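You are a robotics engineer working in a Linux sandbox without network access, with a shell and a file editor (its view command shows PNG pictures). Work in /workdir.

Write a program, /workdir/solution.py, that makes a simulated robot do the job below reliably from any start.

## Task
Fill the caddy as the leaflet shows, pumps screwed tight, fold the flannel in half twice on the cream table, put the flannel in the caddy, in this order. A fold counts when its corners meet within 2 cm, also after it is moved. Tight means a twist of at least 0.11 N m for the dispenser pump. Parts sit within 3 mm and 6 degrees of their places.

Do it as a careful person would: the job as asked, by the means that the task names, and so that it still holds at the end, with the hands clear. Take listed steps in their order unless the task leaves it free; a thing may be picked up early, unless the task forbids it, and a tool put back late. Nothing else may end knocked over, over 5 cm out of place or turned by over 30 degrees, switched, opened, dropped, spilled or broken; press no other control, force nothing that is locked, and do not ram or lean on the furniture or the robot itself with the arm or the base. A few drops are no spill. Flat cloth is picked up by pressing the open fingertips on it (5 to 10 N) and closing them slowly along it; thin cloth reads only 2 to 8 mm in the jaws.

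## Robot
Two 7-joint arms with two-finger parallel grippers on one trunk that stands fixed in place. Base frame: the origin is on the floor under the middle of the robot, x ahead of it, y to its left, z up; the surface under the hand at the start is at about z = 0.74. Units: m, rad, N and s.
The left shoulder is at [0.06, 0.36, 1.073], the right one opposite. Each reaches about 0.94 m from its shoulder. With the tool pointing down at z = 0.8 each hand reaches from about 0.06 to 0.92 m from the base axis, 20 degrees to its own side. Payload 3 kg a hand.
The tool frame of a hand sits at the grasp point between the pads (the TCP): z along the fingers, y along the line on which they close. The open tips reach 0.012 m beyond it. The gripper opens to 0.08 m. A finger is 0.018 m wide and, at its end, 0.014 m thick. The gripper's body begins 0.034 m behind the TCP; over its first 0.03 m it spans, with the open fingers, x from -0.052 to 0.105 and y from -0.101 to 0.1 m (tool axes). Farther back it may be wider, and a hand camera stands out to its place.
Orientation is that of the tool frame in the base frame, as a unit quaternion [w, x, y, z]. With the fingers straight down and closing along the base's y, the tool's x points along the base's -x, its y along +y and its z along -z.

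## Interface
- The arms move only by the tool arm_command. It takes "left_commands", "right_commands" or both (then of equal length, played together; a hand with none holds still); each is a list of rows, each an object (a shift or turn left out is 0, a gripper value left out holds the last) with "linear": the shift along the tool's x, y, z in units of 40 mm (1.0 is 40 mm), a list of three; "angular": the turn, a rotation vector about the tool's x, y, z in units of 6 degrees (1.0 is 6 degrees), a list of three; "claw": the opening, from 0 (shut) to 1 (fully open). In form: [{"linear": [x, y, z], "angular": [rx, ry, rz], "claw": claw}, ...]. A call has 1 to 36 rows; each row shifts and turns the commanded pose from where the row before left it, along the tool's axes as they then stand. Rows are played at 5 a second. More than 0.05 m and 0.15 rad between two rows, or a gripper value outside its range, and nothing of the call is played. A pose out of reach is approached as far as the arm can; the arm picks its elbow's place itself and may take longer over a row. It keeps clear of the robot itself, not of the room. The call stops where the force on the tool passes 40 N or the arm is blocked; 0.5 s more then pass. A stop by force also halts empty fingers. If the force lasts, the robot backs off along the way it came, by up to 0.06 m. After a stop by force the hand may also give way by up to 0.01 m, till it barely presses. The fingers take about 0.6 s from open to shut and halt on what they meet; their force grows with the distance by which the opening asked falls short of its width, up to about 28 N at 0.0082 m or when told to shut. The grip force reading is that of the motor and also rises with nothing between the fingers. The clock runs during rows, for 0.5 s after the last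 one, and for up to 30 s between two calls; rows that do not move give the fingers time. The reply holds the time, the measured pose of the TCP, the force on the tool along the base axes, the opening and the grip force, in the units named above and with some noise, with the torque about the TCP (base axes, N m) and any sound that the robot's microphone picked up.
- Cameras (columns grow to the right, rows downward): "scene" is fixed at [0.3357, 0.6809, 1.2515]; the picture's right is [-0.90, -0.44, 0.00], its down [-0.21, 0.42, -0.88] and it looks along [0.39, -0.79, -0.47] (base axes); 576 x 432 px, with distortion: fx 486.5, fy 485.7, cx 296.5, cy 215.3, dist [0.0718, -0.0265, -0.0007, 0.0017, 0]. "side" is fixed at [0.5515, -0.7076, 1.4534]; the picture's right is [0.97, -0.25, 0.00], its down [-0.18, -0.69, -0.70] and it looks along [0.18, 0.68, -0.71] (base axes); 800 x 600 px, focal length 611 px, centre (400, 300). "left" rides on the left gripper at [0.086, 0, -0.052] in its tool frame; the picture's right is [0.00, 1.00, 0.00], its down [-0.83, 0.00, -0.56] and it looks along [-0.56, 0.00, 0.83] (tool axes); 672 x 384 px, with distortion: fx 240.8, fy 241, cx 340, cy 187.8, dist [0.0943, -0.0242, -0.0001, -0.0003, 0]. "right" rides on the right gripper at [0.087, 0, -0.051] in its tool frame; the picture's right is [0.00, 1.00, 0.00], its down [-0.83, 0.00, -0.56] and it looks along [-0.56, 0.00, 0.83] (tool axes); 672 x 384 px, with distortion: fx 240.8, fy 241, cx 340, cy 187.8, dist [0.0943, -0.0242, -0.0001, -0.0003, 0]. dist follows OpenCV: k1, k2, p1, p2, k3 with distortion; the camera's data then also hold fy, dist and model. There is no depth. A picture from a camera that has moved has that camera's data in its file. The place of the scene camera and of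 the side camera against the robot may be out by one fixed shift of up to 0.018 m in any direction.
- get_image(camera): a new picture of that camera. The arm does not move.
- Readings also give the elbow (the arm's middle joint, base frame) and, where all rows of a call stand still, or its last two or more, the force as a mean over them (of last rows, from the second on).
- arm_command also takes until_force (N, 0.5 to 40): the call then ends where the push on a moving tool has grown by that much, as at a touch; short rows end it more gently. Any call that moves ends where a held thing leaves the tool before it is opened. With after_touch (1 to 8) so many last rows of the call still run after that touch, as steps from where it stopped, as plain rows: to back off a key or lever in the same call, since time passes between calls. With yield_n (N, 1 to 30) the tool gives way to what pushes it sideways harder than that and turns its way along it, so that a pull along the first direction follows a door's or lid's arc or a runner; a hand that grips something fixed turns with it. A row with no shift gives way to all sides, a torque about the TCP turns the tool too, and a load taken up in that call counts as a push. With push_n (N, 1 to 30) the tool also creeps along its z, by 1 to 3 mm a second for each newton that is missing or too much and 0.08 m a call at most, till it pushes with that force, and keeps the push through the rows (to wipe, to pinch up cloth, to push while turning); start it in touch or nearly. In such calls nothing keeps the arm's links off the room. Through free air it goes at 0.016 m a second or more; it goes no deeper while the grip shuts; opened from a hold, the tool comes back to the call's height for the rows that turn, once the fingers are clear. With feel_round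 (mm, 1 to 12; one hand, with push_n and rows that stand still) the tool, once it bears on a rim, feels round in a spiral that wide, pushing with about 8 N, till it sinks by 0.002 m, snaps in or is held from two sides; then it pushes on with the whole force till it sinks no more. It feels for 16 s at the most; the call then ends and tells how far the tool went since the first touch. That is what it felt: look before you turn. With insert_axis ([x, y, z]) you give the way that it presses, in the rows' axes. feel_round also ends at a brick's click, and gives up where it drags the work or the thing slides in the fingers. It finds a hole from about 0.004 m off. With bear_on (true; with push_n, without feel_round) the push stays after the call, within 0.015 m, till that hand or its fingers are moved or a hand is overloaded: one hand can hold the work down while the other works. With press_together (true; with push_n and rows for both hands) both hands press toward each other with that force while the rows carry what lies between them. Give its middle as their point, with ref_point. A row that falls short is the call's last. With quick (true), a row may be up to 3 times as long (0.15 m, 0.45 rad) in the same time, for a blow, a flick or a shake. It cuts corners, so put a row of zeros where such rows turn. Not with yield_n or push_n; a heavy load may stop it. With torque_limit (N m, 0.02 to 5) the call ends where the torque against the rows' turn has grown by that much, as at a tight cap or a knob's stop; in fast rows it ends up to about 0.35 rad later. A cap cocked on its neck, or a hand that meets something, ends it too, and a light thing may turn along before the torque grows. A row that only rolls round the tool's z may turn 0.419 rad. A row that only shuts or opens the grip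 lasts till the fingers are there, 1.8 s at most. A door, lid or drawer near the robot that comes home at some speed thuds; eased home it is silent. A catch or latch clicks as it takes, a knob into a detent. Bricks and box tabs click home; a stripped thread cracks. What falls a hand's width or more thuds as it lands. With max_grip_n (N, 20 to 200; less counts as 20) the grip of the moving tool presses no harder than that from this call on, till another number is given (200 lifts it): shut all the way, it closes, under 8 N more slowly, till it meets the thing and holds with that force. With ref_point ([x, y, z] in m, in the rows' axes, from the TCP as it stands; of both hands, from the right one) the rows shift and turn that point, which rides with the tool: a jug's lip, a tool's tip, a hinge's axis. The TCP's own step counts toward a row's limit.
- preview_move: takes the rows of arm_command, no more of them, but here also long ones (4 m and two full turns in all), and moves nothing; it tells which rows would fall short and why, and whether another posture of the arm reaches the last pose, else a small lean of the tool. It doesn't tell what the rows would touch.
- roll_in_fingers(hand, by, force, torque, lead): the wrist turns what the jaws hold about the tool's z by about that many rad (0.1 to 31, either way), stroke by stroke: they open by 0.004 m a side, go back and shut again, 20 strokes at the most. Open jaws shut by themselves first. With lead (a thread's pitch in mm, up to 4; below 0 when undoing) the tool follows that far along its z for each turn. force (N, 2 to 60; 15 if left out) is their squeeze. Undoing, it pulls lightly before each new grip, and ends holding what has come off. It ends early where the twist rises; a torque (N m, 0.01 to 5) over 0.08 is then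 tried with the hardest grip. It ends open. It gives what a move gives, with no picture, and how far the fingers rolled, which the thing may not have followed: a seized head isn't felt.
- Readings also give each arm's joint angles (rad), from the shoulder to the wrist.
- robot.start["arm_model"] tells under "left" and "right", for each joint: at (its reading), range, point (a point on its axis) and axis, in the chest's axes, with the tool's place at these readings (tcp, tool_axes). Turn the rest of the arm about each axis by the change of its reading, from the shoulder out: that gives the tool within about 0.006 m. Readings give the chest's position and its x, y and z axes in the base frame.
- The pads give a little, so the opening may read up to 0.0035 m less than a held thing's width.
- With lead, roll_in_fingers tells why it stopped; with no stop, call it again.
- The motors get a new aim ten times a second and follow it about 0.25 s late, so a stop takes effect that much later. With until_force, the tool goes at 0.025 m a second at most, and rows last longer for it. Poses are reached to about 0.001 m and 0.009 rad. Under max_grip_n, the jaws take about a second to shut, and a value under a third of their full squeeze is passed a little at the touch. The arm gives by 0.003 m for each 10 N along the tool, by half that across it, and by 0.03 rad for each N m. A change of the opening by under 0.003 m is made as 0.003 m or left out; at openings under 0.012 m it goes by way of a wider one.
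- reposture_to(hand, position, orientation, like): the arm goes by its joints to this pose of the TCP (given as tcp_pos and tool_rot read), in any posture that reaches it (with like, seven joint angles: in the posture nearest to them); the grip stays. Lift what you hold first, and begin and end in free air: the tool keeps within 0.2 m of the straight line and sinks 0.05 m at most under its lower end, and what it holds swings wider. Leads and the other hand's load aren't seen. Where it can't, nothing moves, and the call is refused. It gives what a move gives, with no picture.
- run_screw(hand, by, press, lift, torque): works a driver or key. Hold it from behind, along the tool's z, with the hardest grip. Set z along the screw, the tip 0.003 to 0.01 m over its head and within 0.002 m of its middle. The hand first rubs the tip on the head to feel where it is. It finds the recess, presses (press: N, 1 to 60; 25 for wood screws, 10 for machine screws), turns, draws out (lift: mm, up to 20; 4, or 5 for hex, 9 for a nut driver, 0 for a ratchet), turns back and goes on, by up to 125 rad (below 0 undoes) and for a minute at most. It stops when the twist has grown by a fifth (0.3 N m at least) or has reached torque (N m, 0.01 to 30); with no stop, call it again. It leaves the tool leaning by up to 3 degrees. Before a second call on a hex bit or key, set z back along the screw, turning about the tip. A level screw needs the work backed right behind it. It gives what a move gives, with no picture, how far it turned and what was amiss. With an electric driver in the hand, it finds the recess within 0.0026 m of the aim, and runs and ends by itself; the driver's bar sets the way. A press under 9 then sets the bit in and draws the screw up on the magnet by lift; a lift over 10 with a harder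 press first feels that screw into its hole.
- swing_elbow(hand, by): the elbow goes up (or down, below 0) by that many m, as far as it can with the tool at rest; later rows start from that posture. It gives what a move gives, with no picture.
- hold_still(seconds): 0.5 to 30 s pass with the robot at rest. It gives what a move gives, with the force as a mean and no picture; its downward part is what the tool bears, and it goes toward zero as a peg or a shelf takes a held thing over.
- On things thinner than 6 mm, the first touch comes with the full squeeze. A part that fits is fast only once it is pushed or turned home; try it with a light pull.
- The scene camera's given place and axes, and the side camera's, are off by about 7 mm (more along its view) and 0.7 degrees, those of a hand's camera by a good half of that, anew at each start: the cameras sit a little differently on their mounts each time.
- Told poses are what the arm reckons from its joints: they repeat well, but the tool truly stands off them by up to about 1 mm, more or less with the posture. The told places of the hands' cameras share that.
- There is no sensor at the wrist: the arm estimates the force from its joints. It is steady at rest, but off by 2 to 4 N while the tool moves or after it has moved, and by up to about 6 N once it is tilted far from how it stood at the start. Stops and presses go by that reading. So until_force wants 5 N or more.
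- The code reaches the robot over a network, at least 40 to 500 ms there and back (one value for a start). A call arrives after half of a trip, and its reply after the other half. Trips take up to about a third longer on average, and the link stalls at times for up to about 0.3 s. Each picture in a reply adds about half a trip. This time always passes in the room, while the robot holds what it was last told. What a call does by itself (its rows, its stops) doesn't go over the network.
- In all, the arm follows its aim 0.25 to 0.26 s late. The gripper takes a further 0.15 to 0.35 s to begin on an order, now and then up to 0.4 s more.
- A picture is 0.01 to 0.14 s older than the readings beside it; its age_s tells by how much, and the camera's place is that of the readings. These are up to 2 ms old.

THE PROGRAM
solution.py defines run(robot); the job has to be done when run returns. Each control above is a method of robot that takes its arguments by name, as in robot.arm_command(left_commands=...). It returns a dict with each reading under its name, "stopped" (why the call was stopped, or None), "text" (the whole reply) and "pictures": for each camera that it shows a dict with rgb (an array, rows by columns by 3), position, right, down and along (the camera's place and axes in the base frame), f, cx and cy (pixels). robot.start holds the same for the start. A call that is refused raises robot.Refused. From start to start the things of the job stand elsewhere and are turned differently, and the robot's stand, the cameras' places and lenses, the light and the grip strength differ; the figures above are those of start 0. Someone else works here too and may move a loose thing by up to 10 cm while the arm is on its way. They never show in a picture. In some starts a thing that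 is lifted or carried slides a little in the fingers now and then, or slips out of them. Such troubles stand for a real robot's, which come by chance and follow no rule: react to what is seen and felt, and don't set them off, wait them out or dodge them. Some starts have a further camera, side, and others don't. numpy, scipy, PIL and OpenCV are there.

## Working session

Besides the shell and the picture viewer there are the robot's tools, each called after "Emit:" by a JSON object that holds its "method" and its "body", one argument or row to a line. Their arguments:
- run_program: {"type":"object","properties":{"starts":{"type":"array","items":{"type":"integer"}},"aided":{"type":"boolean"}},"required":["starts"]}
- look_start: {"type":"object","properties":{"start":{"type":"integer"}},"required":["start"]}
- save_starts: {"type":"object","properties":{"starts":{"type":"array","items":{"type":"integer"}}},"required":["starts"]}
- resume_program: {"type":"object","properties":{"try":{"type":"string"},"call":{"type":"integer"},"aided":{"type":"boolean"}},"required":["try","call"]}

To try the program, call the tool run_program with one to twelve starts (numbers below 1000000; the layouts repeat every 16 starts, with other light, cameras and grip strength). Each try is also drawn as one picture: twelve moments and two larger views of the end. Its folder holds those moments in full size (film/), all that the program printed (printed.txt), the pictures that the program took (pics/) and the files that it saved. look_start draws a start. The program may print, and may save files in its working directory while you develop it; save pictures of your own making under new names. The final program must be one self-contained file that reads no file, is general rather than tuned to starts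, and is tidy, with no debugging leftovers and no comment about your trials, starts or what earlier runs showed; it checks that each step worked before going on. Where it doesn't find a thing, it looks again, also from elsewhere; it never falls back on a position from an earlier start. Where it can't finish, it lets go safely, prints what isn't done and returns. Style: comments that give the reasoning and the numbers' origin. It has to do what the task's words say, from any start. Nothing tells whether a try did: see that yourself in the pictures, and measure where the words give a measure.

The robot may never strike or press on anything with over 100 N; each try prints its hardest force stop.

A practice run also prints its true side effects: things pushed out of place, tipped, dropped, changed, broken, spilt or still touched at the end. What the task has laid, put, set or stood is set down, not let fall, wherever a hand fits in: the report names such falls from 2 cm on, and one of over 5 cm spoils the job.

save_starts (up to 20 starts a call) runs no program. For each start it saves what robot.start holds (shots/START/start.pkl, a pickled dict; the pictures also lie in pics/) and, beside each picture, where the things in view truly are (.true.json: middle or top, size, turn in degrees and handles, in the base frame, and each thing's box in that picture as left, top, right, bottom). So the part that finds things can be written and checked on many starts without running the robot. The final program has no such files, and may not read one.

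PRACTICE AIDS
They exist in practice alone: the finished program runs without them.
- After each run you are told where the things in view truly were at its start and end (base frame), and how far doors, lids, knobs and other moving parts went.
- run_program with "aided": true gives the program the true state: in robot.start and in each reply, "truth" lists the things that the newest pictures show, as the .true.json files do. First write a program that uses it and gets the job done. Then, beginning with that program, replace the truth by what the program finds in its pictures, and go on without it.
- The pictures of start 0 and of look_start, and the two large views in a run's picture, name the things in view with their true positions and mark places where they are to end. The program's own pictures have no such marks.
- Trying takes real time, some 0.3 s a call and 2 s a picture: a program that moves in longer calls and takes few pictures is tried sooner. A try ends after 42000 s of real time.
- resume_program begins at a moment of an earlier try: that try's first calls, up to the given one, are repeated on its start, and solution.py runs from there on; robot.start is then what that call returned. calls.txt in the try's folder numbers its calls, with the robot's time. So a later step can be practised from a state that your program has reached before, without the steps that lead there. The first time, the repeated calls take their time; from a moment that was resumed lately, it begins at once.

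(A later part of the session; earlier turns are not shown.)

```bash
cd /workdir; cat src/60_scene.py src/40_fitting.py
```

```text
# ---------------------------------------------------------------------------------------------
# Keeping track of the caddy and its parts
# ---------------------------------------------------------------------------------------------
# Spots to look at when a thing's place is unknown; together they cover what the right hand reaches.
SEARCH = [(0.66, -0.08), (0.66, -0.27), (0.66, -0.46), (0.82, -0.25), (0.8, -0.48), (0.78, 0.05)]
LEAFLET_X = 0.95      # the leaflet, printed in the parts' colours, stands farther off than this
ON_END, ON_SIDE, ON_FACE = np.eye(3), rotation([0, math.pi / 2, 0]), rotation([math.pi / 2, 0, 0])
# How each may rest on a flat top. A fallen pump rolls on its collar till the spout touches.
ATTITUDES = {SOAP: (ON_END, ON_SIDE, ON_FACE), WASH: (ON_END, ON_SIDE), LOTION: (ON_END, ON_SIDE), HOLDER: (ON_END,),
             PUMP: (ON_SIDE @ yawed(27), ON_SIDE @ yawed(153))}
REST = {'left': Pose([0.5, 0.48, 1.03], tool()), 'right': Pose([0.5, -0.33, 1.03], tool(30))}


def upside_down(body):
    return Pose(UP * body.size[2], ON_FACE @ ON_FACE)


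class Scene:
    """The rigid things, as last seen by the right hand's camera."""

    def __init__(self, hand):
        self.hand = hand
        self.things = [Thing(body) for body in (CADDY, SOAP, WASH, LOTION, HOLDER, PUMP, PUMP)]
        self.caddy, self.soap, self.wash, self.lotion, self.holder, *self.pumps = self.things
        self.home = None        # where the caddy stood before the robot moved it
        self.load = []          # what has been put in the caddy
        self.heaps = []         # the flannel, as something to keep clear of

    def known(self, *but):
        return [thing for thing in self.things if thing.pose is not None and thing not in but]

    def loose(self):
        return self.known(*self.load)

    def riders(self):
        """The caddy and all that stands in it."""
        return [thing for thing in self.known() if self.caddy.under(thing.middle)]

    def shift_caddy(self, pose):
        shift = pose @ self.caddy.pose.inverse()
        for thing in self.riders():
            thing.pose = pose if thing is self.caddy else shift @ thing.pose

    def room(self, points, *but):
        """How near these points come to the table or to a thing on it."""
        middle = points.mean(0)
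        return min([points[:, 2].min() - TABLE] + [thing.gap(points) for thing in self.known(*but) + self.heaps
                                                   if dist(middle[:2], thing.middle[:2]) < 0.35])

    def view(self, xy, yaw, distance=0.3):
        """Look at a spot from 30 degrees off the vertical: from straight above, gloss hides colours."""
        for tilt in range(30, 60, 5):
            pose = self.hand.overhead(viewpoint(at(xy, TABLE + 0.04), self.hand.outward(xy) + yaw, tilt, distance))
            if dist(pose.points(EYE)[:2], xy) < (distance + 0.03) * math.sin(math.radians(tilt)):
                break
        self.hand.travel(pose)
        return self.hand.look()

    def best_fit(self, thing, starts, shots, freedoms=(ON_TABLE,)):
        """Take the best of the poses to which these starts lead, if edges and colour bear it out."""
        others, best = self.known(thing), (0.0, None)
        for start, ways in itertools.product(starts, freedoms):
            pose, share = align(thing.body, start, shots, others, ways=ways)
            colour = agreement(thing.body, pose, shots, others)
            # A fit that is free to tilt always does a little better, so it has to do clearly better.
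            score = share + colour - 0.15 * (ways == ANY_WAY)
            # Gloss may hide most of the colour of a thing whose edges show just where it is known to be.
            expected = thing.pose is not None and dist(thing.middle, pose.points(thing.body.middle)) < 0.008
            if (share > 0.5 and colour > 0.4 or expected and share > 0.75 and colour > 0.0) and score > best[0]:
                best = score, pose
        thing.pose = best[1] or thing.pose
        return best[1] is not None

    def confirm(self, thing, shots):
        """Whether the thing is still about where it was; its pose is refined."""
        return self.best_fit(thing, [thing.pose], shots)

    def spot(self, thing, shots):
        """Search these pictures for the thing. A part seen before may have fallen and lean on something."""
        body, others = thing.body, self.known(thing)
        starts = [thing.pose] * (thing.pose is not None)
        freedoms = (ON_TABLE, ANY_WAY) if starts and body.grips and thing not in self.load else (ON_TABLE,)
        for shot in shots:
            if body is CADDY:
                starts.append(spot_caddy(shot, others)[0])
                continue
            free = shot.mask(body.colour) & shot.table_mask(0.03 if body is not HOLDER else 0.0)
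            for other in others:
                if other.body.colour == body.colour:
                    free &= ~grown(shot.outline(other.pose.points(other.body.coloured)), 3)
            for blob in blobs(grown(free, 1), 120)[:3]:
                starts += [pose for pose in self.guess(shot, body, blob) if pose.p[0] < LEAFLET_X]
        return self.best_fit(thing, starts, shots, freedoms)

    def guess(self, shot, body, blob):
        """How the body may rest where this blob shows: on the table, in the caddy; a pump in a hole too."""
        in_caddy = self.caddy.under(shot.on_level(np.argwhere(blob).mean(0)[::-1], TABLE + RIM))
        found = guesses(shot, body, blob, ATTITUDES[body], TABLE + FLOOR * in_caddy)
        for collar in (HOLDER.size[2], FLOOR + LOOSE) if body is PUMP else ():
            found += guesses(shot, body, blob, [ON_END], TABLE + collar - TUBE)
        return found

    def locate(self, thing):
        """Find the thing in two pictures from different sides: where it was, else anywhere."""
        for xy in ([] if thing.pose is None else [thing.middle[:2]]) + SEARCH:
            for _ in range(2):
                if not self.spot(thing, [self.view(xy, yaw) for yaw in (-35, 35)]):
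                    break
                if dist(thing.middle[:2], xy) < 0.12:
                    if thing in (self.wash, self.lotion) and not thing.upright:
                        self.find_neck(thing)
                    return
                xy = thing.middle[:2]
        raise Trouble(f'the {thing.body.name} was not found')

    def find_neck(self, bottle):
        """A lying bottle's edges fit both ways round; a look across it shows which end has the neck."""
        body, xy = bottle.body, bottle.middle[:2]
        shot = self.view(xy, wrap(heading(bottle.pose.R[:, 2]) + 90 - self.hand.outward(xy), 180))
        neck = Body('neck', body.colour, body.prisms[1:])
        bottle.pose = max(bottle.pose, bottle.pose @ upside_down(body),
                          key=lambda pose: agreement(neck, pose, [shot], self.known(bottle)))

    def relocate(self, thing):
        """Locate a thing anew. What stands in the caddy has moved with it."""
        before = thing.pose
        self.locate(thing)
        if thing is self.caddy:
            thing.pose, seen = before, thing.pose
            self.shift_caddy(seen)

    def missing(self, shot):
        """The things in whose place this picture shows bare table."""
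        return [thing for thing in self.known() if agreement(thing.body, thing.pose, [shot], self.known(thing)) < -0.3]

    def calibrate(self):
        """Find the caddy and, from three sides of it, how the hand's camera truly sits on its mount."""
        hand, caddy = self.hand, self.caddy
        for xy in sorted(SEARCH, reverse=True):
            start, share = spot_caddy(self.view(xy, 0), [])
            if share > 0.3:
                shots = []
                for yaw in (70, 0, -70):
                    hand.travel(viewpoint(start.points(CADDY.middle), yaw, 30, 0.28))
                    shots.append(hand.look())
                for pose in (start, start.turned(180)):
                    caddy.pose, share = align(CADDY, pose, shots, mount=hand.mount, reaches=(12, 8, 5, 3, 2.5, 2.5))
                    if share > 0.75:
                        self.home = caddy.pose
                        return
        raise Trouble('the caddy was not found')

    def survey(self):
        """Find all the parts: first along the table's near edge, then each one that is missing."""
        for xy in SEARCH[:3]:
            shots = [self.view(xy, yaw) for yaw in (-35, 35)]
            for thing in self.things:
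                if thing.pose is None and self.spot(thing, shots) and dist(thing.middle[:2], xy) > 0.14:
                    thing.pose = None
        for thing in self.things:
            if thing.pose is None:
                self.locate(thing)

    def calibrate_by_caddy(self, hand):
        """The other camera's mount, from the caddy, whose place is known by now."""
        for _ in range(3):
            self.hand.travel(Pose([0.45, -0.5, 1.05], tool()))
            shots = []
            for roll in (45, 0, -45):
                hand.travel(hand.overhead(viewpoint(self.caddy.middle, -50, 50, 0.44, roll)))
                shots.append(hand.look())
            hand.travel(REST[hand.name])
            if align(CADDY, self.caddy.pose, shots, self.known(self.caddy), ways=(), mount=hand.mount,
                     reaches=(9, 6, 4, 2.5, 2.5))[1] > 0.6:
                return
            hand.mount[:] = 0.0
            self.locate(self.caddy)
        raise Trouble('the two cameras do not agree on the caddy')


# ---------------------------------------------------------------------------------------------
# Fitting the things' shapes to pictures
# ---------------------------------------------------------------------------------------------
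ON_TABLE = (0, 1, 5)      # the ways a thing can move on the table: along x and y, about z
IN_JAWS = (0, 1, 2, 4)    # between the pads: a shift, and a turn about the line of closing
ON_THREAD = (2, 5)        # along z and about it
ANY_WAY = tuple(range(6))


def in_sight(shot, points, others):
    """Which of these points show in the picture, past the fingers and the other things."""
    uv = shot.project(points)
    seen = shot.inside(uv, 4)
    seen[seen] = ~pick(shot.fingers, uv[seen])
    for other in others:
        seen &= ~other.hides(points, shot.camera.p)
    return seen


def edge_points(shot, body, pose, others):
    """Points along the body's visible edges, about 5 px apart: place, normal in the picture, mix."""
    eye = pose.local(shot.camera.p)
    places, runs, outs, mixes, owners = [], [], [], [], []
    for owner, edges in enumerate([prism.contour(eye) for prism in body.prisms] + [body.rims()]):
        for a, b, out, mix in edges:
            count = int(np.clip(dist(*shot.project(pose.points([a, b]))) / 5, 1, 25))
            places += [a + (b - a) * (k + 1) / (count + 1) for k in range(count)]
            for column, value in zip((runs, outs, mixes, owners), (unit(b - a), out, mix, owner)):
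                column += [value] * count
    places, runs, outs, mixes, owners = map(np.array, (places, runs, outs, mixes, owners))
    uv = shot.project(pose.points(places))
    along, outward = (shot.project(pose.points(places + way * 1e-4)) - uv for way in (runs, outs))
    normals = along[:, ::-1] * [1, -1] / (np.linalg.norm(along, axis=1, keepdims=True) + 1e-12)
    normals *= np.sign((outward * normals).sum(1))[:, None]
    keep = in_sight(shot, pose.points(places), others)
    # The body's own prisms hide an edge too. In front of one of its own colour it has no contrast,
    # so there the whole sight line is tested, from 0.2 m behind the point on.
    behind = places + (places - eye) * 0.2 / np.linalg.norm(places - eye, axis=1, keepdims=True)
    for owner, prism in enumerate(body.prisms if len(body.prisms) > 1 else ()):
        same = True if prism.dark_in is None else (mixes == prism.dark_in).all(1, keepdims=True)
        keep &= np.isin(owners, (owner, len(body.prisms))) | ~prism.hides(np.where(same, behind, places), eye, 0.0005)
    return places[keep], normals[keep], mixes[keep]


def edge_offsets(shot, uv, normals, mixes, reach):
    """How far along its normal each point's mix rises most steeply (px), and whether it does."""
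    steps = np.arange(-reach - 1.5, reach + 1.6, 0.5)
    line = uv[:, None] + normals[:, None] * steps[None, :, None]
    beside = normals[:, None, ::-1] * [1, -1]
    values = sum(sample(shot.tone, line + beside * k) for k in (-2, -1, 0, 1, 2)) / 5
    slopes, steps = (values[:, 4:] - values[:, :-4]) / 2, steps[2:-2]
    slope = np.where(mixes.any(1)[:, None], (slopes * mixes[:, None]).sum(-1), np.abs(slopes).mean(-1))
    # Of two like edges the nearer is the likelier.
    best = 1 + np.argmax((slope * np.exp(-0.5 * (steps / reach) ** 2))[:, 1:-1], axis=1)
    before, peak, after = (slope[np.arange(len(uv)), best + k] for k in (-1, 0, 1))
    bend = np.minimum(before - 2 * peak + after, -1e-6)
    return steps[best] + 0.5 * np.clip((before - after) / (2 * bend), -1, 1), peak > 0.015


def align(body, pose, shots, others=(), frame=None, ways=ON_TABLE, mount=None, reaches=(9, 5, 3, 2.5)):
    """Move the body, in the given ways of `frame`, till its edges lie on those in the pictures.

    With `mount` (an array, changed in place) the camera's offset is found along with it.
    Returns the pose and the share of its visible edge points that lie within 1.3 px of an edge.
    """
    share = 0.0
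    for reach in reaches:
        pivot = frame or Pose(pose.points(body.middle), np.eye(3))
        marks, expected = [], 0
        for shot in shots:
            local, normals, mixes = edge_points(shot, body, pose, others)
            if len(local):
                uv = shot.project(pose.points(local))
                offsets, sure = edge_offsets(shot, uv, normals, mixes, reach)
                marks.append((shot, local[sure], normals[sure], (uv + normals * offsets[:, None])[sure]))
                expected += len(local)
        if sum(len(mark[1]) for mark in marks) < 10:
            return pose, 0.0

        def moved(x):
            step = np.zeros(6)
            step[list(ways)] = x[:len(ways)]
            return pivot.nudged(step) @ pivot.inverse() @ pose

        def misses(x):
            placed = moved(x)
            found = [((shot.project(placed.points(local), None if mount is None else shot.told.nudged(x[-6:]))
                       - target) * normals).sum(1) for shot, local, normals, target in marks]
            # Weak springs keep what the pictures leave open where it is: 1 px for 20 mm or 0.2 rad,
            # and for the mount's stated error of about 5 mm and 0.01 rad.
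            springs = [x[:len(ways)] / np.where(np.array(ways) < 3, 0.02, 0.2)]
            if mount is not None:
                springs.append(x[-6:] / np.repeat([0.005, 0.01], 3))
            return np.concatenate(found + springs)

        start = np.zeros(len(ways)) if mount is None else np.r_[np.zeros(len(ways)), mount]
        result = least_squares(misses, start, loss='cauchy', f_scale=reach / 4, x_scale=1e-3, max_nfev=30)
        pose = moved(result.x)
        if mount is not None:
            mount[:] = result.x[-6:]
            for shot in shots:
                shot.remount(mount)
        share = float((np.abs(result.fun[:-len(start)]) < 1.3).sum() / expected)
    return pose, share


def spot_caddy(shot, others):
    """The caddy is the one wooden rectangle of its size; its pockets tell the ends apart."""
    cell, low, high = 0.004, (TOP[0] - 0.05, TOP[2] - 0.05), (1.12, 0.35)
    wood = shot.from_above(shot.mask('wood') * 1.0 - shot.mask('cream'), low, high, TABLE + RIM, cell)
    grid = np.stack(np.meshgrid(*[np.arange(-48, 49) * cell] * 2, indexing='ij'), -1)
    best = (-np.inf,)
    for yaw in range(-180, 0, 3):
        beyond = (np.abs(grid @ yawed(yaw)[:2, :2]) - CADDY.size[:2] / 2).max(-1)
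        score = cv2.filter2D(wood, -1, (beyond < 0) - 1.5 * ((beyond > 0) & (beyond < 0.02)),
                             borderType=cv2.BORDER_CONSTANT)
        best = max(best, (float(score.max()), yaw, *np.unravel_index(score.argmax(), score.shape)))
    x, y = np.add(low, np.multiply(best[2:], cell))
    return max((align(CADDY, Pose.standing(x, y, best[1] + turn), [shot], others) for turn in (0, 180)),
               key=lambda fit: fit[1])


def resting(body, attitude, xy, level):
    """The body in that attitude, its middle over xy and its lowest corner on the level."""
    lowest = (body.corners @ attitude.T)[:, 2].min()
    return Pose(at(xy - (attitude @ body.middle)[:2], level - lowest), attitude)


def hull_of(points):
    return cv2.convexHull(np.asarray(points, np.float32))


def overlap(one, other):
    """The area that two convex outlines share, as a share of what they cover together."""
    common = cv2.intersectConvexConvex(one, other)[0]
    return common / max(cv2.contourArea(one) + cv2.contourArea(other) - common, 1.0)


def centre_of(outline):
    moments = cv2.moments(outline)
    return np.array([moments['m10'], moments['m01']]) / max(moments['m00'], 1e-6)


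def guesses(shot, body, blob, attitudes, level):
    """For each attitude, the pose whose outline covers a blob of the body's colour best."""
    seen = hull_of(np.argwhere(blob)[:, ::-1])
    found = []
    for attitude in attitudes:
        height = resting(body, attitude, np.zeros(2), level).points(body.middle)[2]
        aim = shot.on_level(centre_of(seen), height)[:2]
        options = []
        for yaw in np.arange(0.0, body.symmetry if attitude[2, 2] > 0.9 else 360.0, 10.0):
            pose = resting(body, yawed(yaw) @ attitude, aim, level)
            drawn = centre_of(hull_of(shot.project(pose.points(body.coloured))))
            pose = pose.shifted(at(aim - shot.on_level(drawn, height)[:2], 0.0))
            options.append((overlap(seen, hull_of(shot.project(pose.points(body.coloured)))), pose))
        found.append(max(options, key=lambda option: option[0]))
    return [pose for cover, pose in found if cover > 0.35]


def agreement(body, pose, shots, others):
    """How much of the body shows its colour, less what shows bare table: -1 to 1, 0 if out of sight."""
    core, right, total = pose.points(body.core), 0, 0
    for shot in shots:
        uv = shot.project(core[in_sight(shot, core, others)])
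        right += int(pick(shot.mask(body.colour), uv).sum()) - int(pick(shot.mask('cream'), uv).sum())
        total += len(uv)
    return right / max(total, body.telling)
```

```bash
cd /workdir; cat src/65_planning.py src/70_filling.py
```

```text
# ---------------------------------------------------------------------------------------------
# Planning grasps and ways
# ---------------------------------------------------------------------------------------------
HOVER = 0.05            # a grasp is approached from this far above, after a last look
LEAST_ROOM = 0.003      # about twice the error with which things are seen
GOOD_ROOM = 0.012
UPRIGHT_REACH = 0.77    # from the shoulder, with the fingers straight down and 12 mm to spare

Plan = collections.namedtuple('Plan', 'cost held width opening goal')


def tilt_of(pose):
    return math.degrees(math.acos(np.clip(-pose.R[2, 2], -1, 1)))


def along(start, poses):
    """Poses along a route, some 15 mm or 6 degrees apart."""
    for end in poses:
        count = math.ceil(max(dist(start.p, end.p) / 0.015, start.angle_to(end) / 6, 1))
        yield from (start.between(end, k / count) for k in range(1, count + 1))
        start = end


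def grasps(thing, most_lean):
    """Ways to take a thing with the pads flat on it: (pose of the hand, width between the pads)."""
    body, R = thing.body, thing.pose.R
    if body is PUMP:
        # The fingers keep off the spout of a standing pump, and take a lying one across its axis.
        ways = ([(heading(R[:, 0]) + turn, COLLAR) for turn in (0, -30, 30)] if thing.upright
                else [(heading(R[:, 2]) + 90, COLLAR)])
    else:
        ways = [(heading(R[:, k]), body.size[k]) for k in range(3) if abs(R[2, k]) < 0.2 and body.size[k] < 0.065]
    for (across, width), side, height in itertools.product(ways, (-90, 90), body.grips):
        p = thing.pose.points(UP * height) if width < 0.05 else thing.middle
        levels = [max(p[2], TABLE + TIP + 0.007)]
        if body is not PUMP and not thing.upright:
            # Taken by the top of its sides, it leaves the fingertips above the caddy's rim.
            levels.append(max(levels[0], thing.pose.points(body.prisms[0].corners)[:, 2].max() - 0.005))
        for z, lean in itertools.product(levels, range(-most_lean, most_lean + 1, 10)):
            yield Pose(at(p, z), tool(across + side, lean)), width


def alike(body, pose):
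    """All the poses in which the body takes up the same space as in this one."""
    flips = [Pose([0, 0, 0], ON_END)] + [upside_down(body)] * (body is SOAP)
    return [pose.turned(yaw) @ flip for yaw in np.arange(0, 360, body.symmetry) for flip in flips]


class Planner:
    """Tries out poses of the right hand against its reach and against the scene."""

    def __init__(self, scene):
        self.scene, self.hand = scene, scene.hand

    def room_at(self, pose, opening, *but):
        """The least room round the hand on its way down to a pose; none if that is out of reach."""
        steps = [pose.shifted(UP * HOVER * k) for k in (0, 0.5, 1, 1.6)]
        if tilt_of(pose) > 62 or not all(map(self.hand.reaches, steps)):
            return 0.0
        return min(self.scene.room(step.points(gripper(opening)), *but) for step in steps)

    def transfer(self, thing, goals, most_lean):
        """The best way to bring a thing to one of the goals, or None: upright, roomy, with little turning."""
        plans = []
        for grasp, width in grasps(thing, most_lean):
            held = grasp.inverse() @ thing.pose
            room, opening = max((min(self.room_at(grasp, width + play, thing), GOOD_ROOM) + play / 5, width + play)
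                                for play in (0.01, 0.016, 0.024))
            room -= (opening - width) / 5
            for goal in goals if room > LEAST_ROOM else ():
                put = goal @ held.inverse()
                least = min(room, self.room_at(put, width + 0.01, thing))
                if least > LEAST_ROOM:
                    twists = self.hand.twist(grasp), self.hand.twist(put)
                    cost = (tilt_of(grasp) + 1.5 * tilt_of(put) + 0.1 * np.abs(twists).sum()
                            + 3000 * (GOOD_ROOM - least) + 1000 * dist(held.points(thing.body.middle), 0.0))
                    plans.append(Plan(cost, held, width, opening, goal))
        return min(plans, key=lambda plan: plan.cost, default=None)

    def carry(self, thing, held, start, end):
        """The lowest route from one pose of the hand to another on which it and its load pass freely."""
        points = np.vstack([gripper(0.05), held.points(thing.body.skin)])
        for z in np.arange(max(start.p[2], end.p[2]), TABLE + 0.3, 0.008):
            route = [start.raised_to(z)] + self.hand.route(start.raised_to(z), end.raised_to(z))
            if all(self.scene.room(pose.points(points), thing) > 0.008 for pose in along(route[0], route)):
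                return route + [end]
        raise Trouble(f'there is no way for the {thing.body.name}')

    def set_aside(self, thing):
        """A way to stand a thing on the spot that is farthest from all else. For that the hand has to
        lean over a fallen thing's top; where it can't, the thing is first laid there, top sideways."""
        spots = [at(xy, TABLE + 0.02) for xy in itertools.product((0.62, 0.66, 0.7), np.arange(-0.6, 0.15, 0.03))
                 if dist(xy, self.hand.shoulder[:2]) < UPRIGHT_REACH - 0.03]
        others, R = self.scene.known(thing) + self.scene.heaps, thing.pose.R
        spot = max(spots, key=lambda p: min(other.gap(p[None]) for other in others))[:2]
        outward = self.hand.outward(spot)
        standing = [pose for turn in (0, 45, 90, 135) if thing.body is not PUMP
                    for pose in alike(thing.body, Pose.standing(*spot, outward + turn))]
        lying = [resting(thing.body, yawed(outward + turn - heading(R[:, 2])) @ R, spot, TABLE)
                 for turn in (60, 90, 120, -60) if not thing.upright]
        return self.transfer(thing, standing, 60) or self.transfer(thing, lying, 60)

    def drag(self, thing):
        """The shortest stroke (from, to) of the shut fingertips on a fallen thing's top that draws it
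        to where it can be set aside, or None."""
        body, start = thing.body, thing.pose
        axis = start.points(np.linspace(body.corners[:, 2].min(), body.corners[:, 2].max(), 20)[:, None] * UP)
        thickest = body.prisms[4 if body is PUMP else 0].corners
        top = at(start.points(thickest).mean(0), start.points(thickest)[:, 2].max() + TIP)
        least = min(self.scene.room(axis, thing), 0.01) - 0.001
        for length, angle in itertools.product((0.03, 0.06, 0.09), range(0, 360, 30)):
            shift = at(towards(angle) * length, 0.0)
            if (top + shift)[0] < TOP[0] + 0.03 or any(self.scene.room(axis + shift * share, thing) < least
                                                       for share in np.linspace(0, 1, 19)):
                continue
            poses = (Pose(top, tool(yaw, lean, self.hand.outward(top))) for lean in (0, 20, 40) for yaw in range(-90, 151, 30))
            pose = next((pose for pose in poses if all(self.room_at(pose.shifted(shift * share), 0.0, thing) > LEAST_ROOM
                                                       for share in (0, 0.5, 1))), None)
            thing.pose = start.shifted(shift)
            helps = pose and self.set_aside(thing)
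            thing.pose = start
            if helps:
                return pose, pose.shifted(shift)
        return None


# ---------------------------------------------------------------------------------------------
# Filling the caddy
# ---------------------------------------------------------------------------------------------
LEAD = 0.003                                      # the thread's pitch
THREAD = (LOOSE - TIGHT) / LEAD * 2 * math.pi     # rad: three whole turns, so the spout ends as it began
TWIST = 0.16                                      # N m: well over the 0.11 asked for; 0.2 may turn the whole caddy
PAST_SPOUT = 0.07                                 # an opening that clears the spout, whichever way it points
# Where a part lands on a rim, it is tried again so far beside (in the hand's axes).
PROBES = np.array([(0, 0), (0, 0), (2, 0), (-2, 0), (0, 2), (0, -2), (3.5, 0), (-3.5, 0)]) / 1000

Load = collections.namedtuple('Load', 'thing held width origin')


def misfit(thing, place):
    """How far a thing is from a place: (m, degrees)."""
    return (dist(thing.middle, place.points(thing.body.middle)),
            min(thing.pose.angle_to(pose) for pose in alike(thing.body, place)))


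class Filling:
    """The leaflet's steps, done by the right hand."""

    def __init__(self, arms, scene):
        self.arms, self.scene, self.hand = arms, scene, scene.hand
        self.planner = Planner(scene)
        self.carried = None       # the Load in the hand
        self.doubts = set()       # things to be located again after a trouble
        self.pockets = {scene.soap: 0.0, scene.wash: -POCKET_Y, scene.lotion: POCKET_Y}

    def pocket(self, part):
        return self.scene.caddy.pose @ Pose.standing(POCKET_X, self.pockets[part], 0.0, FLOOR)

    def neck(self, bottle, height):
        """A pump's place on a bottle. The leaflet has the spouts toward the caddy's front."""
        return Pose(bottle.pose.points(UP * height), self.scene.caddy.pose.R)

    def check(self, *things):
        """One look: these things must be where they were thought to be, and no other one gone."""
        scene, shot = self.scene, self.hand.look()
        before = [thing.pose for thing in things]
        gone = [thing for thing, pose in zip(things, before)
                if not scene.confirm(thing, [shot]) or misfit(thing, pose)[0] > 0.008]
        for thing, pose in zip(things, before) if gone else ():
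            thing.pose = pose
        gone += [thing for thing in scene.missing(shot) if not self.carried or thing is not self.carried.thing]
        if gone:
            self.doubts.update(gone)
            raise Trouble(f'the {gone[0].body.name} is not where it was')
        return shot

    def descend(self, pose, force):
        """Go down slowly, stopping at a touch. One stop may be the force estimate's own noise."""
        for _ in range(2):
            if self.hand.move(pose, speed=0.025, settle=1, until_force=force):
                return True
            if self.hand.pose.p[2] - pose.p[2] < 0.008:
                break
        return False

    def grasp(self, thing, held, opening, width):
        """Close the fingers on a thing so that it has the pose `held` in the hand."""
        hand = self.hand
        hand.travel((thing.pose @ held.inverse()).shifted(UP * HOVER), opening)
        self.check(thing)
        self.doubts.add(thing)
        pose = thing.pose @ held.inverse()
        if not self.descend(pose, 8):
            self.doubts.update(self.scene.loose())
            raise Trouble(f'the hand met something on its way to the {thing.body.name}')
        hand.grip(0.0)
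        if abs(hand.width - width) > 0.0045:
            hand.grip(opening)
            raise Trouble(f'the fingers missed the {thing.body.name}')
        # The pads centre the thing and square it; the hand's own small miss stays in the other two axes.
        return held.shifted(hand.pose.local(pose.p) * [1, 0, 1])

    def follow(self, arrived=True):
        """After a move with something in the hand: is it still there, and where is it now?"""
        thing = self.carried.thing
        thing.pose = self.hand.pose @ self.carried.held
        if self.hand.width < self.carried.width - 0.007 or 'left the tool' in (self.arms.stopped or ''):
            self.release(resting(thing.body, thing.pose.R, thing.middle[:2], TABLE))
            self.doubts.update(self.scene.loose())
            raise Trouble(f'the {thing.body.name} slipped out of the fingers')
        self.arms.insist(arrived)

    def refit_in_hand(self, shot, any_way):
        """Follow a slide in the fingers. One picture can't well tell sinking from other shifts, so
        only sinking is looked for unless `any_way`; under 2.5 mm is within the fit's own error."""
        thing, held = self.carried[:2]
        fits = []
        for frame, ways, bonus in [(None, (2,), 0.2)] + [(self.hand.pose, IN_JAWS, 0.0)] * any_way:
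            for sunk in (0.0, 0.006, 0.012):
                pose, share = align(thing.body, thing.pose.shifted(-UP * sunk), [shot], self.scene.known(thing),
                                    frame, ways, reaches=(10, 6, 4, 2.5))
                fits += [(share + bonus - 5 * sunk, pose)] * (share > 0.45)
        pose = max(fits, key=lambda fit: fit[0], default=(0, thing.pose))[1]
        if np.abs(pose.points(thing.body.corners) - thing.pose.points(thing.body.corners)).max() > 0.0025:
            seen = self.hand.pose.inverse() @ pose
            self.carried = self.carried._replace(held=seen.shifted([0.0, held.p[1] - seen.p[1], 0.0]))
            self.follow()

    def move_to(self, thing, plan, place, bases, depth):
        """Carry a thing to place(), which depends on the things `bases`, and lower it `depth` into there."""
        hand = self.hand
        variant = place().inverse() @ plan.goal
        self.carried = Load(thing, self.grasp(thing, plan.held, plan.opening, plan.width), plan.width, thing.pose)

        def hand_pose(above):
            return (place() @ variant @ self.carried.held.inverse()).shifted(UP * above)

        route = self.planner.carry(thing, self.carried.held, hand.pose, hand_pose(depth + 0.014))
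        self.follow(hand.move(route[0], speed=0.08))
        self.follow(hand.move(*route[1:], speed=0.14, turn=6, settle=2))
        for count, probe in enumerate(PROBES):
            self.refit_in_hand(self.check(*bases), any_way=count > 0)
            aside = at(towards(hand.pose.yaw) * probe[0] + towards(hand.pose.yaw + 90) * probe[1], 0.0)
            self.follow(hand.move(hand_pose(depth + 0.01).shifted(aside), speed=0.04, turn=3, settle=1))
            self.descend(hand_pose(-0.005).shifted(aside), 6)
            self.follow()
            if hand.pose.p[2] - hand_pose(0.0).p[2] < 0.009:
                return
            self.follow(hand.move(hand_pose(depth + 0.014), speed=0.06, settle=2))
        raise Trouble(f'the {thing.body.name} does not go into its place')

    def release(self, pose):
        """Let go of the load, which is taken to stand at this pose."""
        self.hand.grip(self.carried.width + 0.01)
        self.carried.thing.pose, self.carried = pose, None

    def set_back(self):
        """Stand what is in the hand, if anything, where it came from."""
        if self.carried:
            thing, held, _, origin = self.carried
            pose = origin @ held.inverse()
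            try:
                self.hand.move(*self.planner.carry(thing, held, self.hand.pose, pose.shifted(UP * 0.012)), speed=0.08)
                self.descend(pose.shifted(-UP * 0.004), 6)
            finally:
                self.release(origin)

    def recover(self):
        self.set_back()
        for thing in sorted(self.doubts, key=self.scene.things.index):
            self.scene.relocate(thing)
            self.doubts.remove(thing)

    def slide(self, grip, poses):
        """Slide the caddy over the table by one of its walls. Tells whether it was then seen at the end."""
        scene, hand = self.scene, self.hand
        self.grasp(scene.caddy, grip.inverse(), WALL_OPENING, 0.007)
        hand.move(*[(pose @ grip).raised_to(hand.pose.p[2]) for pose in poses], speed=0.07, turn=3, settle=1)
        reached = hand.pose @ grip.inverse()
        scene.shift_caddy(Pose.standing(*reached.xy, reached.yaw))
        hand.grip(WALL_OPENING)
        self.recover()
        return dist(scene.caddy.pose.p, poses[-1].p) < 0.008 and scene.caddy.pose.angle_to(poses[-1]) < 4

    def bring_within_reach(self, part, works):
        """Slide the caddy to where works() holds and this part's pocket is in upright reach; if it
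        can be, the pockets that take pumps too. Tells whether there was such a place."""
        scene, start = self.scene, self.scene.caddy.pose

        def beyond(pose):
            return np.array([max(dist(pose.points([POCKET_X, y, 0.0])[:2], self.hand.shoulder[:2]) - UPRIGHT_REACH, 0.0)
                             for y in (self.pockets[part], -POCKET_Y, POCKET_Y)])

        def penalty(pose):
            over = beyond(pose)
            return over @ [20, 3, 3] + NEW_GRIP * over.any() if over[0] < 0.6 * beyond(start)[0] else math.inf

        for legs in itertools.islice(SlideSearch(scene).routes(penalty), 12 if beyond(start)[0] else 0):
            scene.shift_caddy(legs[-1][1][-1])
            good = works()
            scene.shift_caddy(start)
            if good:
                all(self.slide(*leg) for leg in legs)
                return True
        return False

    def drag(self, thing):
        """Draw a fallen thing out from where the fingers can't get round it. Tells whether there was a way."""
        stroke = None if thing.upright else self.planner.drag(thing)
        if stroke:
            self.hand.travel(stroke[0].shifted(UP * HOVER), 0.0)
            self.check(thing)
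            self.doubts.update((self.scene.caddy, thing))
            self.descend(stroke[0].shifted(-UP * 0.008), 6)
            self.hand.move(stroke[1].raised_to(self.hand.pose.p[2]), speed=0.04, push_n=7)
            self.recover()
        return stroke is not None

    def set_aside(self, thing):
        """Move a loose part to a free spot, where it can be taken from any side, or at least toward that."""
        plan = self.planner.set_aside(thing)
        if plan:
            self.move_to(thing, plan, lambda: plan.goal, [], 0.0)
            self.release(plan.goal)
            self.recover()
        return plan is not None or self.drag(thing)

    def plan(self, thing, place, part):
        """A way to bring a thing to place(), which is over the pocket of `part`, with the fingers
        nearly upright; for that the caddy is brought nearer. Failing that the fingers lean more, or
        the thing itself or its neighbours are set aside. A pump taken so is gripped anew on its bottle."""
        def upright():
            return thing.upright and self.planner.transfer(thing, alike(thing.body, place()), 20 * (thing.body is not PUMP))

        def leaning():
            if thing.body is PUMP:
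                return self.planner.transfer(thing, [place().turned(yaw) for yaw in range(0, 360, 30)], 60)
            return self.planner.transfer(thing, alike(thing.body, place()), 40)

        movable = sorted((other for other in self.scene.loose() if other in self.pockets or not other.upright),
                         key=lambda other: dist(other.middle, thing.middle))
        for _ in range(8):
            plan = upright()
            if not plan and (self.bring_within_reach(part, upright) or self.bring_within_reach(part, leaning)):
                continue
            plan = plan or leaning()
            if plan:
                return plan
            moved = next(filter(self.set_aside, movable), None)
            if moved is None:
                break
            movable = [other for other in movable if other is not moved or not other.upright]
        raise Trouble(f'the {thing.body.name} cannot be taken where it is')

    def look_over(self, thing, place, *bases):
        """Lift the hand off a thing, and tell how far that is from place()."""
        self.hand.travel(self.hand.overhead(self.hand.pose))
        self.check(*bases, thing)
        return misfit(thing, place())

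    def put_in(self, part):
        def place():
            return self.pocket(part)

        for _ in range(3):
            if not part.upright:
                self.set_aside(part)
        off, turned = misfit(part, place())
        if off > 0.004 or turned > 8:
            self.move_to(part, self.plan(part, place, part), place, [self.scene.caddy], RIM - FLOOR)
            self.release(place())
            off, turned = self.look_over(part, place, self.scene.caddy)
        # The pocket's play is within the 3 mm and 6 degrees allowed; the rest is the look's own error.
        if off > 0.004 or turned > 8:
            raise Trouble(f'the {part.body.name} does not sit in its pocket')
        self.scene.load.append(part)
        self.doubts.clear()

    def screw(self, by, **options):
        """Roll the pump so far (rad), or till it is tight or off; one call lasts a minute at most.
        Returns how far that was, and whether the twist ended it."""
        rolled = 0.0
        for _ in range(3):
            reply = self.arms.call('roll_in_fingers', hand=self.hand.name, by=math.copysign(abs(by) - rolled, by),
                                   force=15, lead=math.copysign(LEAD * 1000, by), **options)
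            rolled += abs(reply['fingers rolled'])
            if self.arms.stopped or rolled > abs(by) - 0.5:
                break
        self.hand.grip(PAST_SPOUT)
        return rolled, 'twist' in (reply.get('stopped') or '')

    def straddle(self, pump, bottle):
        """Bring the open fingers round the collar of a pump that is on its bottle, square on the neck.
        It isn't lifted again, since its thread may have caught; the first strokes centre it."""
        def pose(above):
            height = np.clip(bottle.pose.local(pump.pose.p)[2], TIGHT, LOOSE) + PUMP.grips[0] + above
            outward = self.hand.outward(bottle.middle)
            return Pose(bottle.pose.points(UP * height), tool(outward + wrap(pump.pose.yaw + 90 - outward, 180)))

        for _ in range(3):
            if not self.hand.reaches(pose(HOVER)):
                self.bring_within_reach(bottle, lambda: True)
        self.hand.travel(pose(HOVER), PAST_SPOUT)
        self.check(self.scene.caddy, bottle)
        if not self.descend(pose(0.0), 8):
            self.doubts.update((self.scene.caddy, pump))
            raise Trouble('the hand met something on its way to the pump')

    def seen_down(self, pump, bottle):
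        """Lift the hand and look whether the pump has run down its thread; None if that can't be told."""
        self.hand.travel(self.hand.overhead(self.hand.pose))
        shot = retried(lambda: self.check(self.scene.caddy, bottle), self.recover, 2)
        starts = [self.neck(bottle, height).turned(yaw) for height in (TIGHT, LOOSE) for yaw in range(0, 360, 30)]
        if not self.scene.best_fit(pump, starts, [shot], [ON_THREAD]):
            return None
        return bottle.pose.local(pump.pose.p)[2] < (TIGHT + LOOSE) / 2

    def fit_pump(self, bottle):
        scene, hand = self.scene, self.hand
        pump = min((pump for pump in scene.pumps if pump not in scene.load),
                   key=lambda pump: (pump.pose.R[2, 2] < 0.9, dist(pump.middle, bottle.middle)))

        def place():
            return self.neck(bottle, LOOSE)

        if misfit(pump, place())[0] > 0.02:
            self.move_to(pump, self.plan(pump, place, bottle), place, [scene.caddy, bottle], TUBE)
            # The wrist rolls about its own axis, so it must stand square on the neck.
            if dist(hand.pose.p, place().points(UP * PUMP.grips[0])) > 0.0025 or tilt_of(hand.pose) > 2:
                self.release(Pose(place().p, pump.pose.R))
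        if not self.carried:
            self.straddle(pump, bottle)
        self.carried = None
        rolled, tight = self.screw(THREAD + 9, torque=TWIST)
        pump.pose = self.neck(bottle, TIGHT if tight else LOOSE)
        down = self.seen_down(pump, bottle)
        if not tight:
            raise Trouble('the pump did not come tight')
        if not (down or rolled > THREAD - 3):
            self.straddle(pump, bottle)
            self.screw(-THREAD)
            pump.pose = place()
            raise Trouble('the pump stuck on its thread')
        scene.load.append(pump)
        self.doubts.clear()

    def park(self, pockets, most_y, weight):
        """Slide the caddy till these pockets lie to the right of most_y, unless it stands well enough.
        If it can be, it stays well within the 5 cm and 30 degrees allowed, with its tray in upright reach."""
        home = self.scene.home

        def penalty(pose):
            intrusion = max(pose.points([POCKET_X, y, 0.0])[1] for y in pockets) - most_y
            beyond = dist(pose.points([TRAY_X, 0.0, 0.0])[:2], self.hand.shoulder[:2]) - UPRIGHT_REACH
            off, turned = dist(pose.p, home.p), pose.angle_to(home)
            return (np.maximum([intrusion, beyond, off - 0.03], 0.0) @ [weight, 12, 10]
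                    + 3 * off + turned / 150 + (off > 0.04 or turned > 18))

        for _ in range(4):
            if all(self.slide(*leg) for leg in next(SlideSearch(self.scene).routes(penalty))):
                break

    def make_room(self):
        """The flannel's right corners come to y = 0. The hand there needs 0.13 m beside them, a bottle 0.035 m."""
        self.park((-POCKET_Y, POCKET_Y), -0.165, 300)

    def put_back(self):
        """The folded flannel is taken farther left, and only the near bottle can be in the way of that."""
        self.park((-POCKET_Y,), -0.11, 15)
        caddy, home = self.scene.caddy.pose, self.scene.home
        if dist(caddy.p, home.p) > 0.048 or caddy.angle_to(home) > 28:
            print('The caddy could not be slid all the way back.')
```

```bash
cd /workdir; cat src/00_head.py src/20_things.py src/90_run.py; cat /tmp/p1.py; cat /tmp/both.sh; cat dev/replay.py
```

```text
"""Fill the basin caddy as its leaflet shows, fold the flannel twice and lay it in the tray."""
import collections
import contextlib
import functools
import heapq
import itertools
import math

import cv2
import numpy as np
from scipy.optimize import least_squares
from scipy.spatial.transform import Rotation


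class Trouble(Exception):
    """A step can't be completed."""


def retried(step, recover, tries):
    """Run a step; after a trouble, recover and run it again."""
    for attempt in range(tries):
        try:
            if attempt:
                recover()
            return step()
        except Trouble as trouble:
            if attempt == tries - 1:
                raise
            print('Trying again:', trouble)


# ---------------------------------------------------------------------------------------------
# The things, as measured. Each has its origin in the middle of its underside, z up.
# ---------------------------------------------------------------------------------------------
# Mixes of red, green and blue in which a thing is darker than what lies round it. Wood has 0.55 as
# much blue as red in light and in shade, so NOT_WOOD is zero all over it. The other three are about
# zero on all that is grey, so that shadows, gloss and lettering make no edges.
GREY, ANY_CHANGE, NOT_WOOD = np.ones(3) / 3, np.zeros(3), np.array([-0.55, 0.0, 1.0])
NOT_PURPLE, NOT_BLUE, NOT_GREEN = np.array([[-0.8, 2.0, -1.2], [1.0, 0.0, -0.9], [2.0, -2.2, 0.3]])


def rectangle(length, width, x=0.0, y=0.0):
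    return np.array([[1, -1], [1, 1], [-1, 1], [-1, -1]]) * [length / 2, width / 2] + [x, y]


def circle(diameter):
    """Twenty corners; 1.008 sets the sides as far inside the circle as the corners are outside."""
    return np.array([towards(a) for a in range(0, 360, 18)]) * diameter / 2 * 1.008


def shell(low, high, pitch=0.011):
    """Points all over the surface of a box."""
    steps = [np.linspace(a, b, 1 + math.ceil((b - a) / pitch)) for a, b in zip(low, high)]
    grid = np.stack(np.meshgrid(*steps), -1).reshape(-1, 3)
    return grid[((grid == low) | (grid == high)).any(1)]


class Prism:
    """An upright convex piece. Its edges are looked for in the colour mix `dark_in`, if any."""

    def __init__(self, polygon, bottom, top, dark_in=None, rounding=0.0):
        self.dark_in, self.rounding = dark_in, rounding
        self.corners = np.array([at(p, z) for z in (bottom, top) for p in polygon])
        self.low, self.high = self.corners.min(0), self.corners.max(0)
        sides = [at(unit([d[1], -d[0]]), 0.0) for d in np.roll(polygon, -1, axis=0) - polygon]
        self.normals = np.array(sides + [UP, -UP])
        self.offsets = (self.corners @ self.normals.T).max(0)
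        self.edges = []
        for k, side in enumerate(sides):
            after = (k + 1) % len(sides)
            inward = -rounding * (side + sides[k - 1]), -rounding * (side + sides[after])
            low = [at(polygon[i], bottom + rounding) + d for i, d in zip((k, after), inward)]
            high = [at(polygon[i], top - rounding) + d for i, d in zip((k, after), inward)]
            self.edges += [(*low, side, -UP), (*high, side, UP), (low[0], high[0], side, sides[k - 1])]

    def contour(self, eye):
        """Its edges that stand against the background as seen from `eye`: (from, to, outward, mix)."""
        found = []
        for a, b, one, other in self.edges if self.dark_in is not None else ():
            sight = eye - (a + b) / 2
            if (one @ sight > 0) != (other @ sight > 0):
                out = unit(np.cross(b - a, sight))
                out *= np.sign(out @ (one + other))
                found.append((a + out * self.rounding, b + out * self.rounding, out, self.dark_in))
        return found

    def core(self):
        """Points inside it, well off its faces."""
        size = self.high - self.low
        inset = np.minimum(0.2 * size, 0.012)
        steps = [np.linspace(a, b, max(4, round(length / 0.025)))
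                 for a, b, length in zip(self.low + inset, self.high - inset, size)]
        return np.array(list(itertools.product(*steps)))

    def gap(self, points):
        """How near these points come to it, at the least."""
        return (points @ self.normals.T - self.offsets).max(1).min()

    def hides(self, points, eye, margin):
        """Which of the sight lines from these points to `eye` pass within `margin` of it."""
        slopes = (eye - points) @ self.normals.T + 1e-12
        shares = (self.offsets + margin - points @ self.normals.T) / slopes
        return np.where(slopes < 0, shares, 0.0).max(1) < np.where(slopes > 0, shares, 1.0).min(1)


class Body:
    """A shape: `prisms` as seen (the first has its colour), `openings` in its top, `solids` as felt.

    It is the same again after a turn by `symmetry` about its z, and is gripped at one of the
    heights `grips` on that axis.
    """

    def __init__(self, name, colour, prisms, symmetry=360.0, grips=(), openings=(), solids=None):
        self.name, self.colour, self.symmetry, self.grips = name, colour, symmetry, grips
        self.prisms, self.openings, self.solids = prisms, openings, solids or prisms
        self.corners = np.vstack([prism.corners for prism in prisms])
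        self.size = prisms[0].high - prisms[0].low
        self.middle = prisms[0].corners.mean(0)
        self.skin = np.vstack([shell(prism.low, prism.high) for prism in prisms])
        coloured = [prism for prism in prisms if prism.dark_in is prisms[0].dark_in]
        self.coloured = np.vstack([prism.corners for prism in coloured])
        self.core = np.vstack([prism.core() for prism in coloured])
        self.telling = 32 * len(coloured)     # so many points of the core have to be in sight

    def rims(self):
        """The edges of the openings: going outward from the top face, it gets darker."""
        top = self.corners[:, 2].max()
        for polygon in self.openings:
            for a, b in zip(polygon, np.roll(polygon, -1, axis=0)):
                yield at(a, top), at(b, top), at(unit([a[1] - b[1], b[0] - a[0]]), 0.0), -GREY


# The caddy's x runs from the pockets to the tray; -y is its front, with the hand wash's pocket.
POCKET_X, POCKET_Y, TRAY_X = -0.0966, 0.0677, 0.031
FLOOR, RIM = 0.006, 0.030
WALLS = [rectangle(0.26, 0.006, 0.0, -0.095), rectangle(0.26, 0.006, 0.0, 0.095),
         rectangle(0.006, 0.196, 0.127), rectangle(0.009, 0.196, -0.1255), rectangle(0.0104, 0.196, -0.0672),
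         rectangle(0.0485, 0.0304, POCKET_X, -0.0283), rectangle(0.0485, 0.0304, POCKET_X, 0.0283)]
CADDY = Body('caddy', 'wood', [Prism(rectangle(0.26, 0.196), 0.0, RIM, NOT_WOOD)],
             openings=[rectangle(0.186, 0.184, TRAY_X), rectangle(0.0485, 0.0262, POCKET_X),
                       rectangle(0.0485, 0.0485, POCKET_X, POCKET_Y),
                       rectangle(0.0485, 0.0485, POCKET_X, -POCKET_Y)],
             solids=[Prism(rectangle(0.26, 0.196), 0.0, FLOOR)] + [Prism(wall, 0.0, RIM) for wall in WALLS])
SOAP = Body('soap', 'purple', [Prism(rectangle(0.046, 0.024), 0.0, 0.062, NOT_PURPLE, 0.004)], 180.0,
            (0.046, 0.053, 0.016))
NECK_TOP = 0.098
LOTION, WASH = (
    Body(name, colour, [Prism(rectangle(0.046, 0.046), 0.0, 0.084, mix, 0.003), Prism(circle(0.024), 0.084, NECK_TOP)],
         90.0, (0.072, 0.078), [circle(0.017)])
    for name, colour, mix in (('hand lotion', 'blue', NOT_BLUE), ('hand wash', 'green', NOT_GREEN)))
HOLDER = Body('pump holder', 'wood', [Prism(rectangle(0.11, 0.06), 0.0, 0.075, NOT_WOOD)], 180.0)
# A pump's origin is the underside of its collar; the spout points along -y. Its prisms are the
# head, the spout, its nozzle, the stem, the chrome collar and the dip tube.
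COLLAR, TUBE = 0.031, 0.062
LOOSE, TIGHT = NECK_TOP - 0.003, NECK_TOP - 0.012     # the collar's height on its bottle
PUMP = Body('pump', 'black', [
    Prism(circle(0.0195), 0.031, 0.0425, GREY, 0.0005),
    Prism(rectangle(0.0058, 0.025, 0.0, -0.0125), 0.0345, 0.0402, GREY, 0.0025),
    Prism(rectangle(0.005, 0.007, 0.0, -0.0255), 0.0325, 0.0385, GREY, 0.002),
    Prism(circle(0.008), 0.018, 0.031, GREY), Prism(circle(COLLAR), 0.0, 0.018, ANY_CHANGE),
    Prism(circle(0.0055), -TUBE, 0.0, ANY_CHANGE)], grips=(0.0155,))


class Thing:
    """A body and where it is; its pose is None while that isn't known."""

    def __init__(self, body, pose=None):
        self.body, self.pose = body, pose

    @property
    def middle(self):
        return self.pose.points(self.body.middle)

    @property
    def upright(self):
        return abs(self.pose.R[2, 2]) > 0.98

    def under(self, point):
        return all(np.abs(self.pose.local(point)[:2]) < self.body.size[:2] / 2)

    def gap(self, points):
        local = self.pose.local(points)
        return min(solid.gap(local) for solid in self.body.solids)

    def hides(self, points, eye, margin=0.0015):
        local, eye = self.pose.local(points), self.pose.local(eye)
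        return np.any([solid.hides(local, eye, margin) for solid in self.body.solids], axis=0)


# ---------------------------------------------------------------------------------------------
# The job
# ---------------------------------------------------------------------------------------------
def run(robot):
    arms = Arms(robot)
    scene = Scene(arms.right)
    filling, folding = Filling(arms, scene), Folding(arms, scene)
    stowing = Stowing(folding)

    def look_round():
        folding.keep_clear(folding.overview())
        scene.calibrate()
        scene.survey()
        scene.calibrate_by_caddy(arms.left)

    # The leaflet's order: the soap, both bottles, both pumps. The far pump goes first, so that the
    # near one isn't in the hand's way.
    rigid = [('find the things', look_round)]
    rigid += [(f'put the {part.body.name} in its pocket', functools.partial(filling.put_in, part))
              for part in (scene.soap, scene.wash, scene.lotion)]
    rigid += [(f'screw a pump onto the {bottle.body.name}', functools.partial(filling.fit_pump, bottle))
              for bottle in (scene.lotion, scene.wash)]
    steps = [(name, step, filling.recover, filling.set_back, 7) for name, step in rigid]
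    steps += [('make room beside the caddy', filling.make_room, filling.recover, filling.set_back, 4),
              ('fold the flannel twice', folding.fold, folding.put_down, folding.put_down, 7),
              ('slide the caddy back', filling.put_back, filling.recover, filling.set_back, 4),
              ('lay the flannel in the caddy', stowing.stow, folding.put_down, folding.put_down, 4),
              ('see it lie neatly there', stowing.check_in_tray, folding.put_down, folding.put_down, 1)]

    for done, (_, step, recover, let_go, tries) in enumerate(steps):
        try:
            retried(step, recover, tries)
        except (Trouble, robot.Refused) as trouble:
            print(f'Stopped: {trouble}. Not done:', '; '.join(name for name, *_ in steps[done:]))
            with contextlib.suppress(Trouble, robot.Refused):
                let_go()
            break
    for hand in arms.hands:
        with contextlib.suppress(Trouble, robot.Refused):
            hand.travel(REST[hand.name])
from replay import *
import off
H=ReplayHand('runs/052_start1008'); sc=Scene(H); sc.calibrate()
f0=off.align
def al(body,pose,shots,others=(),*a,**k):
    p,q=f0(body,pose,shots,others,*a,**k)
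    if body is PUMP: print('     try',show(Thing(body,p)),'share %.2f colour %.2f'%(q,agreement(body,p,shots,others)))
    return p,q
off.align=al
sc.survey()
for t in sc.things: print(show(t))
ims=[draw(s,[(p.body,p.pose) for p in sc.pumps],3,True,25) for s in H.taken[6:10]]
save(ims,4,440)
#!/bin/bash
cd /workdir; f=${3:-dev/sim.py}
./py $f "range($1,$2,2)" > /tmp/s0.txt 2>&1 & ./py $f "range($1+1,$2,2)" > /tmp/s1.txt 2>&1; wait; sort -n /tmp/s0.txt /tmp/s1.txt
from off import *
import json
def jshot(f,mount=None,cream=None,opening=0.08):
    d=json.load(open(f[:-4]+'.json')); d['rgb']=cv2.imread(f)[:,:,::-1]
    cam=np.array([d['right'],d['down'],d['along']]).T; T=np.array([[0,1,0],[-0.83,0,-0.56],[-0.56,0,0.83]]).T
    R=Rotation.from_matrix(cam@np.linalg.inv(T)).as_matrix(); hand=Pose(np.array(d['position'])-R@EYE,R)
    return Shot(d,hand,opening,np.zeros(6) if mount is None else mount,cream)
class ReplayHand(Hand):
    def __init__(s,d,name='right'):
        s.files=sorted(glob.glob(d+'/pics/*_%s.png'%name))[1:]; s.mount=np.zeros(6); s.cream=None; s.name=name; s.shoulder=np.array([0.06,-0.36,1.073]); s.taken=[]
    def travel(s,p,opening=0): s.pose=p
    def look(s):
        f=s.files.pop(0); sh=jshot(f,s.mount,s.cream); s.cream=sh.cream if s.cream is None else s.cream
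        print('   look',f[-13:],'off %.0f mm'%(1000*dist(sh.hand.p,s.pose.p))); s.taken.append(sh); return sh
def show(t): return '%s %s yaw %.0f tilt %.0f'%(t.body.name,t.middle.round(3).tolist(),t.pose.yaw,math.degrees(math.acos(np.clip(t.pose.R[2,2],-1,1)))) if t.pose is not None else t.body.name+' None'
```

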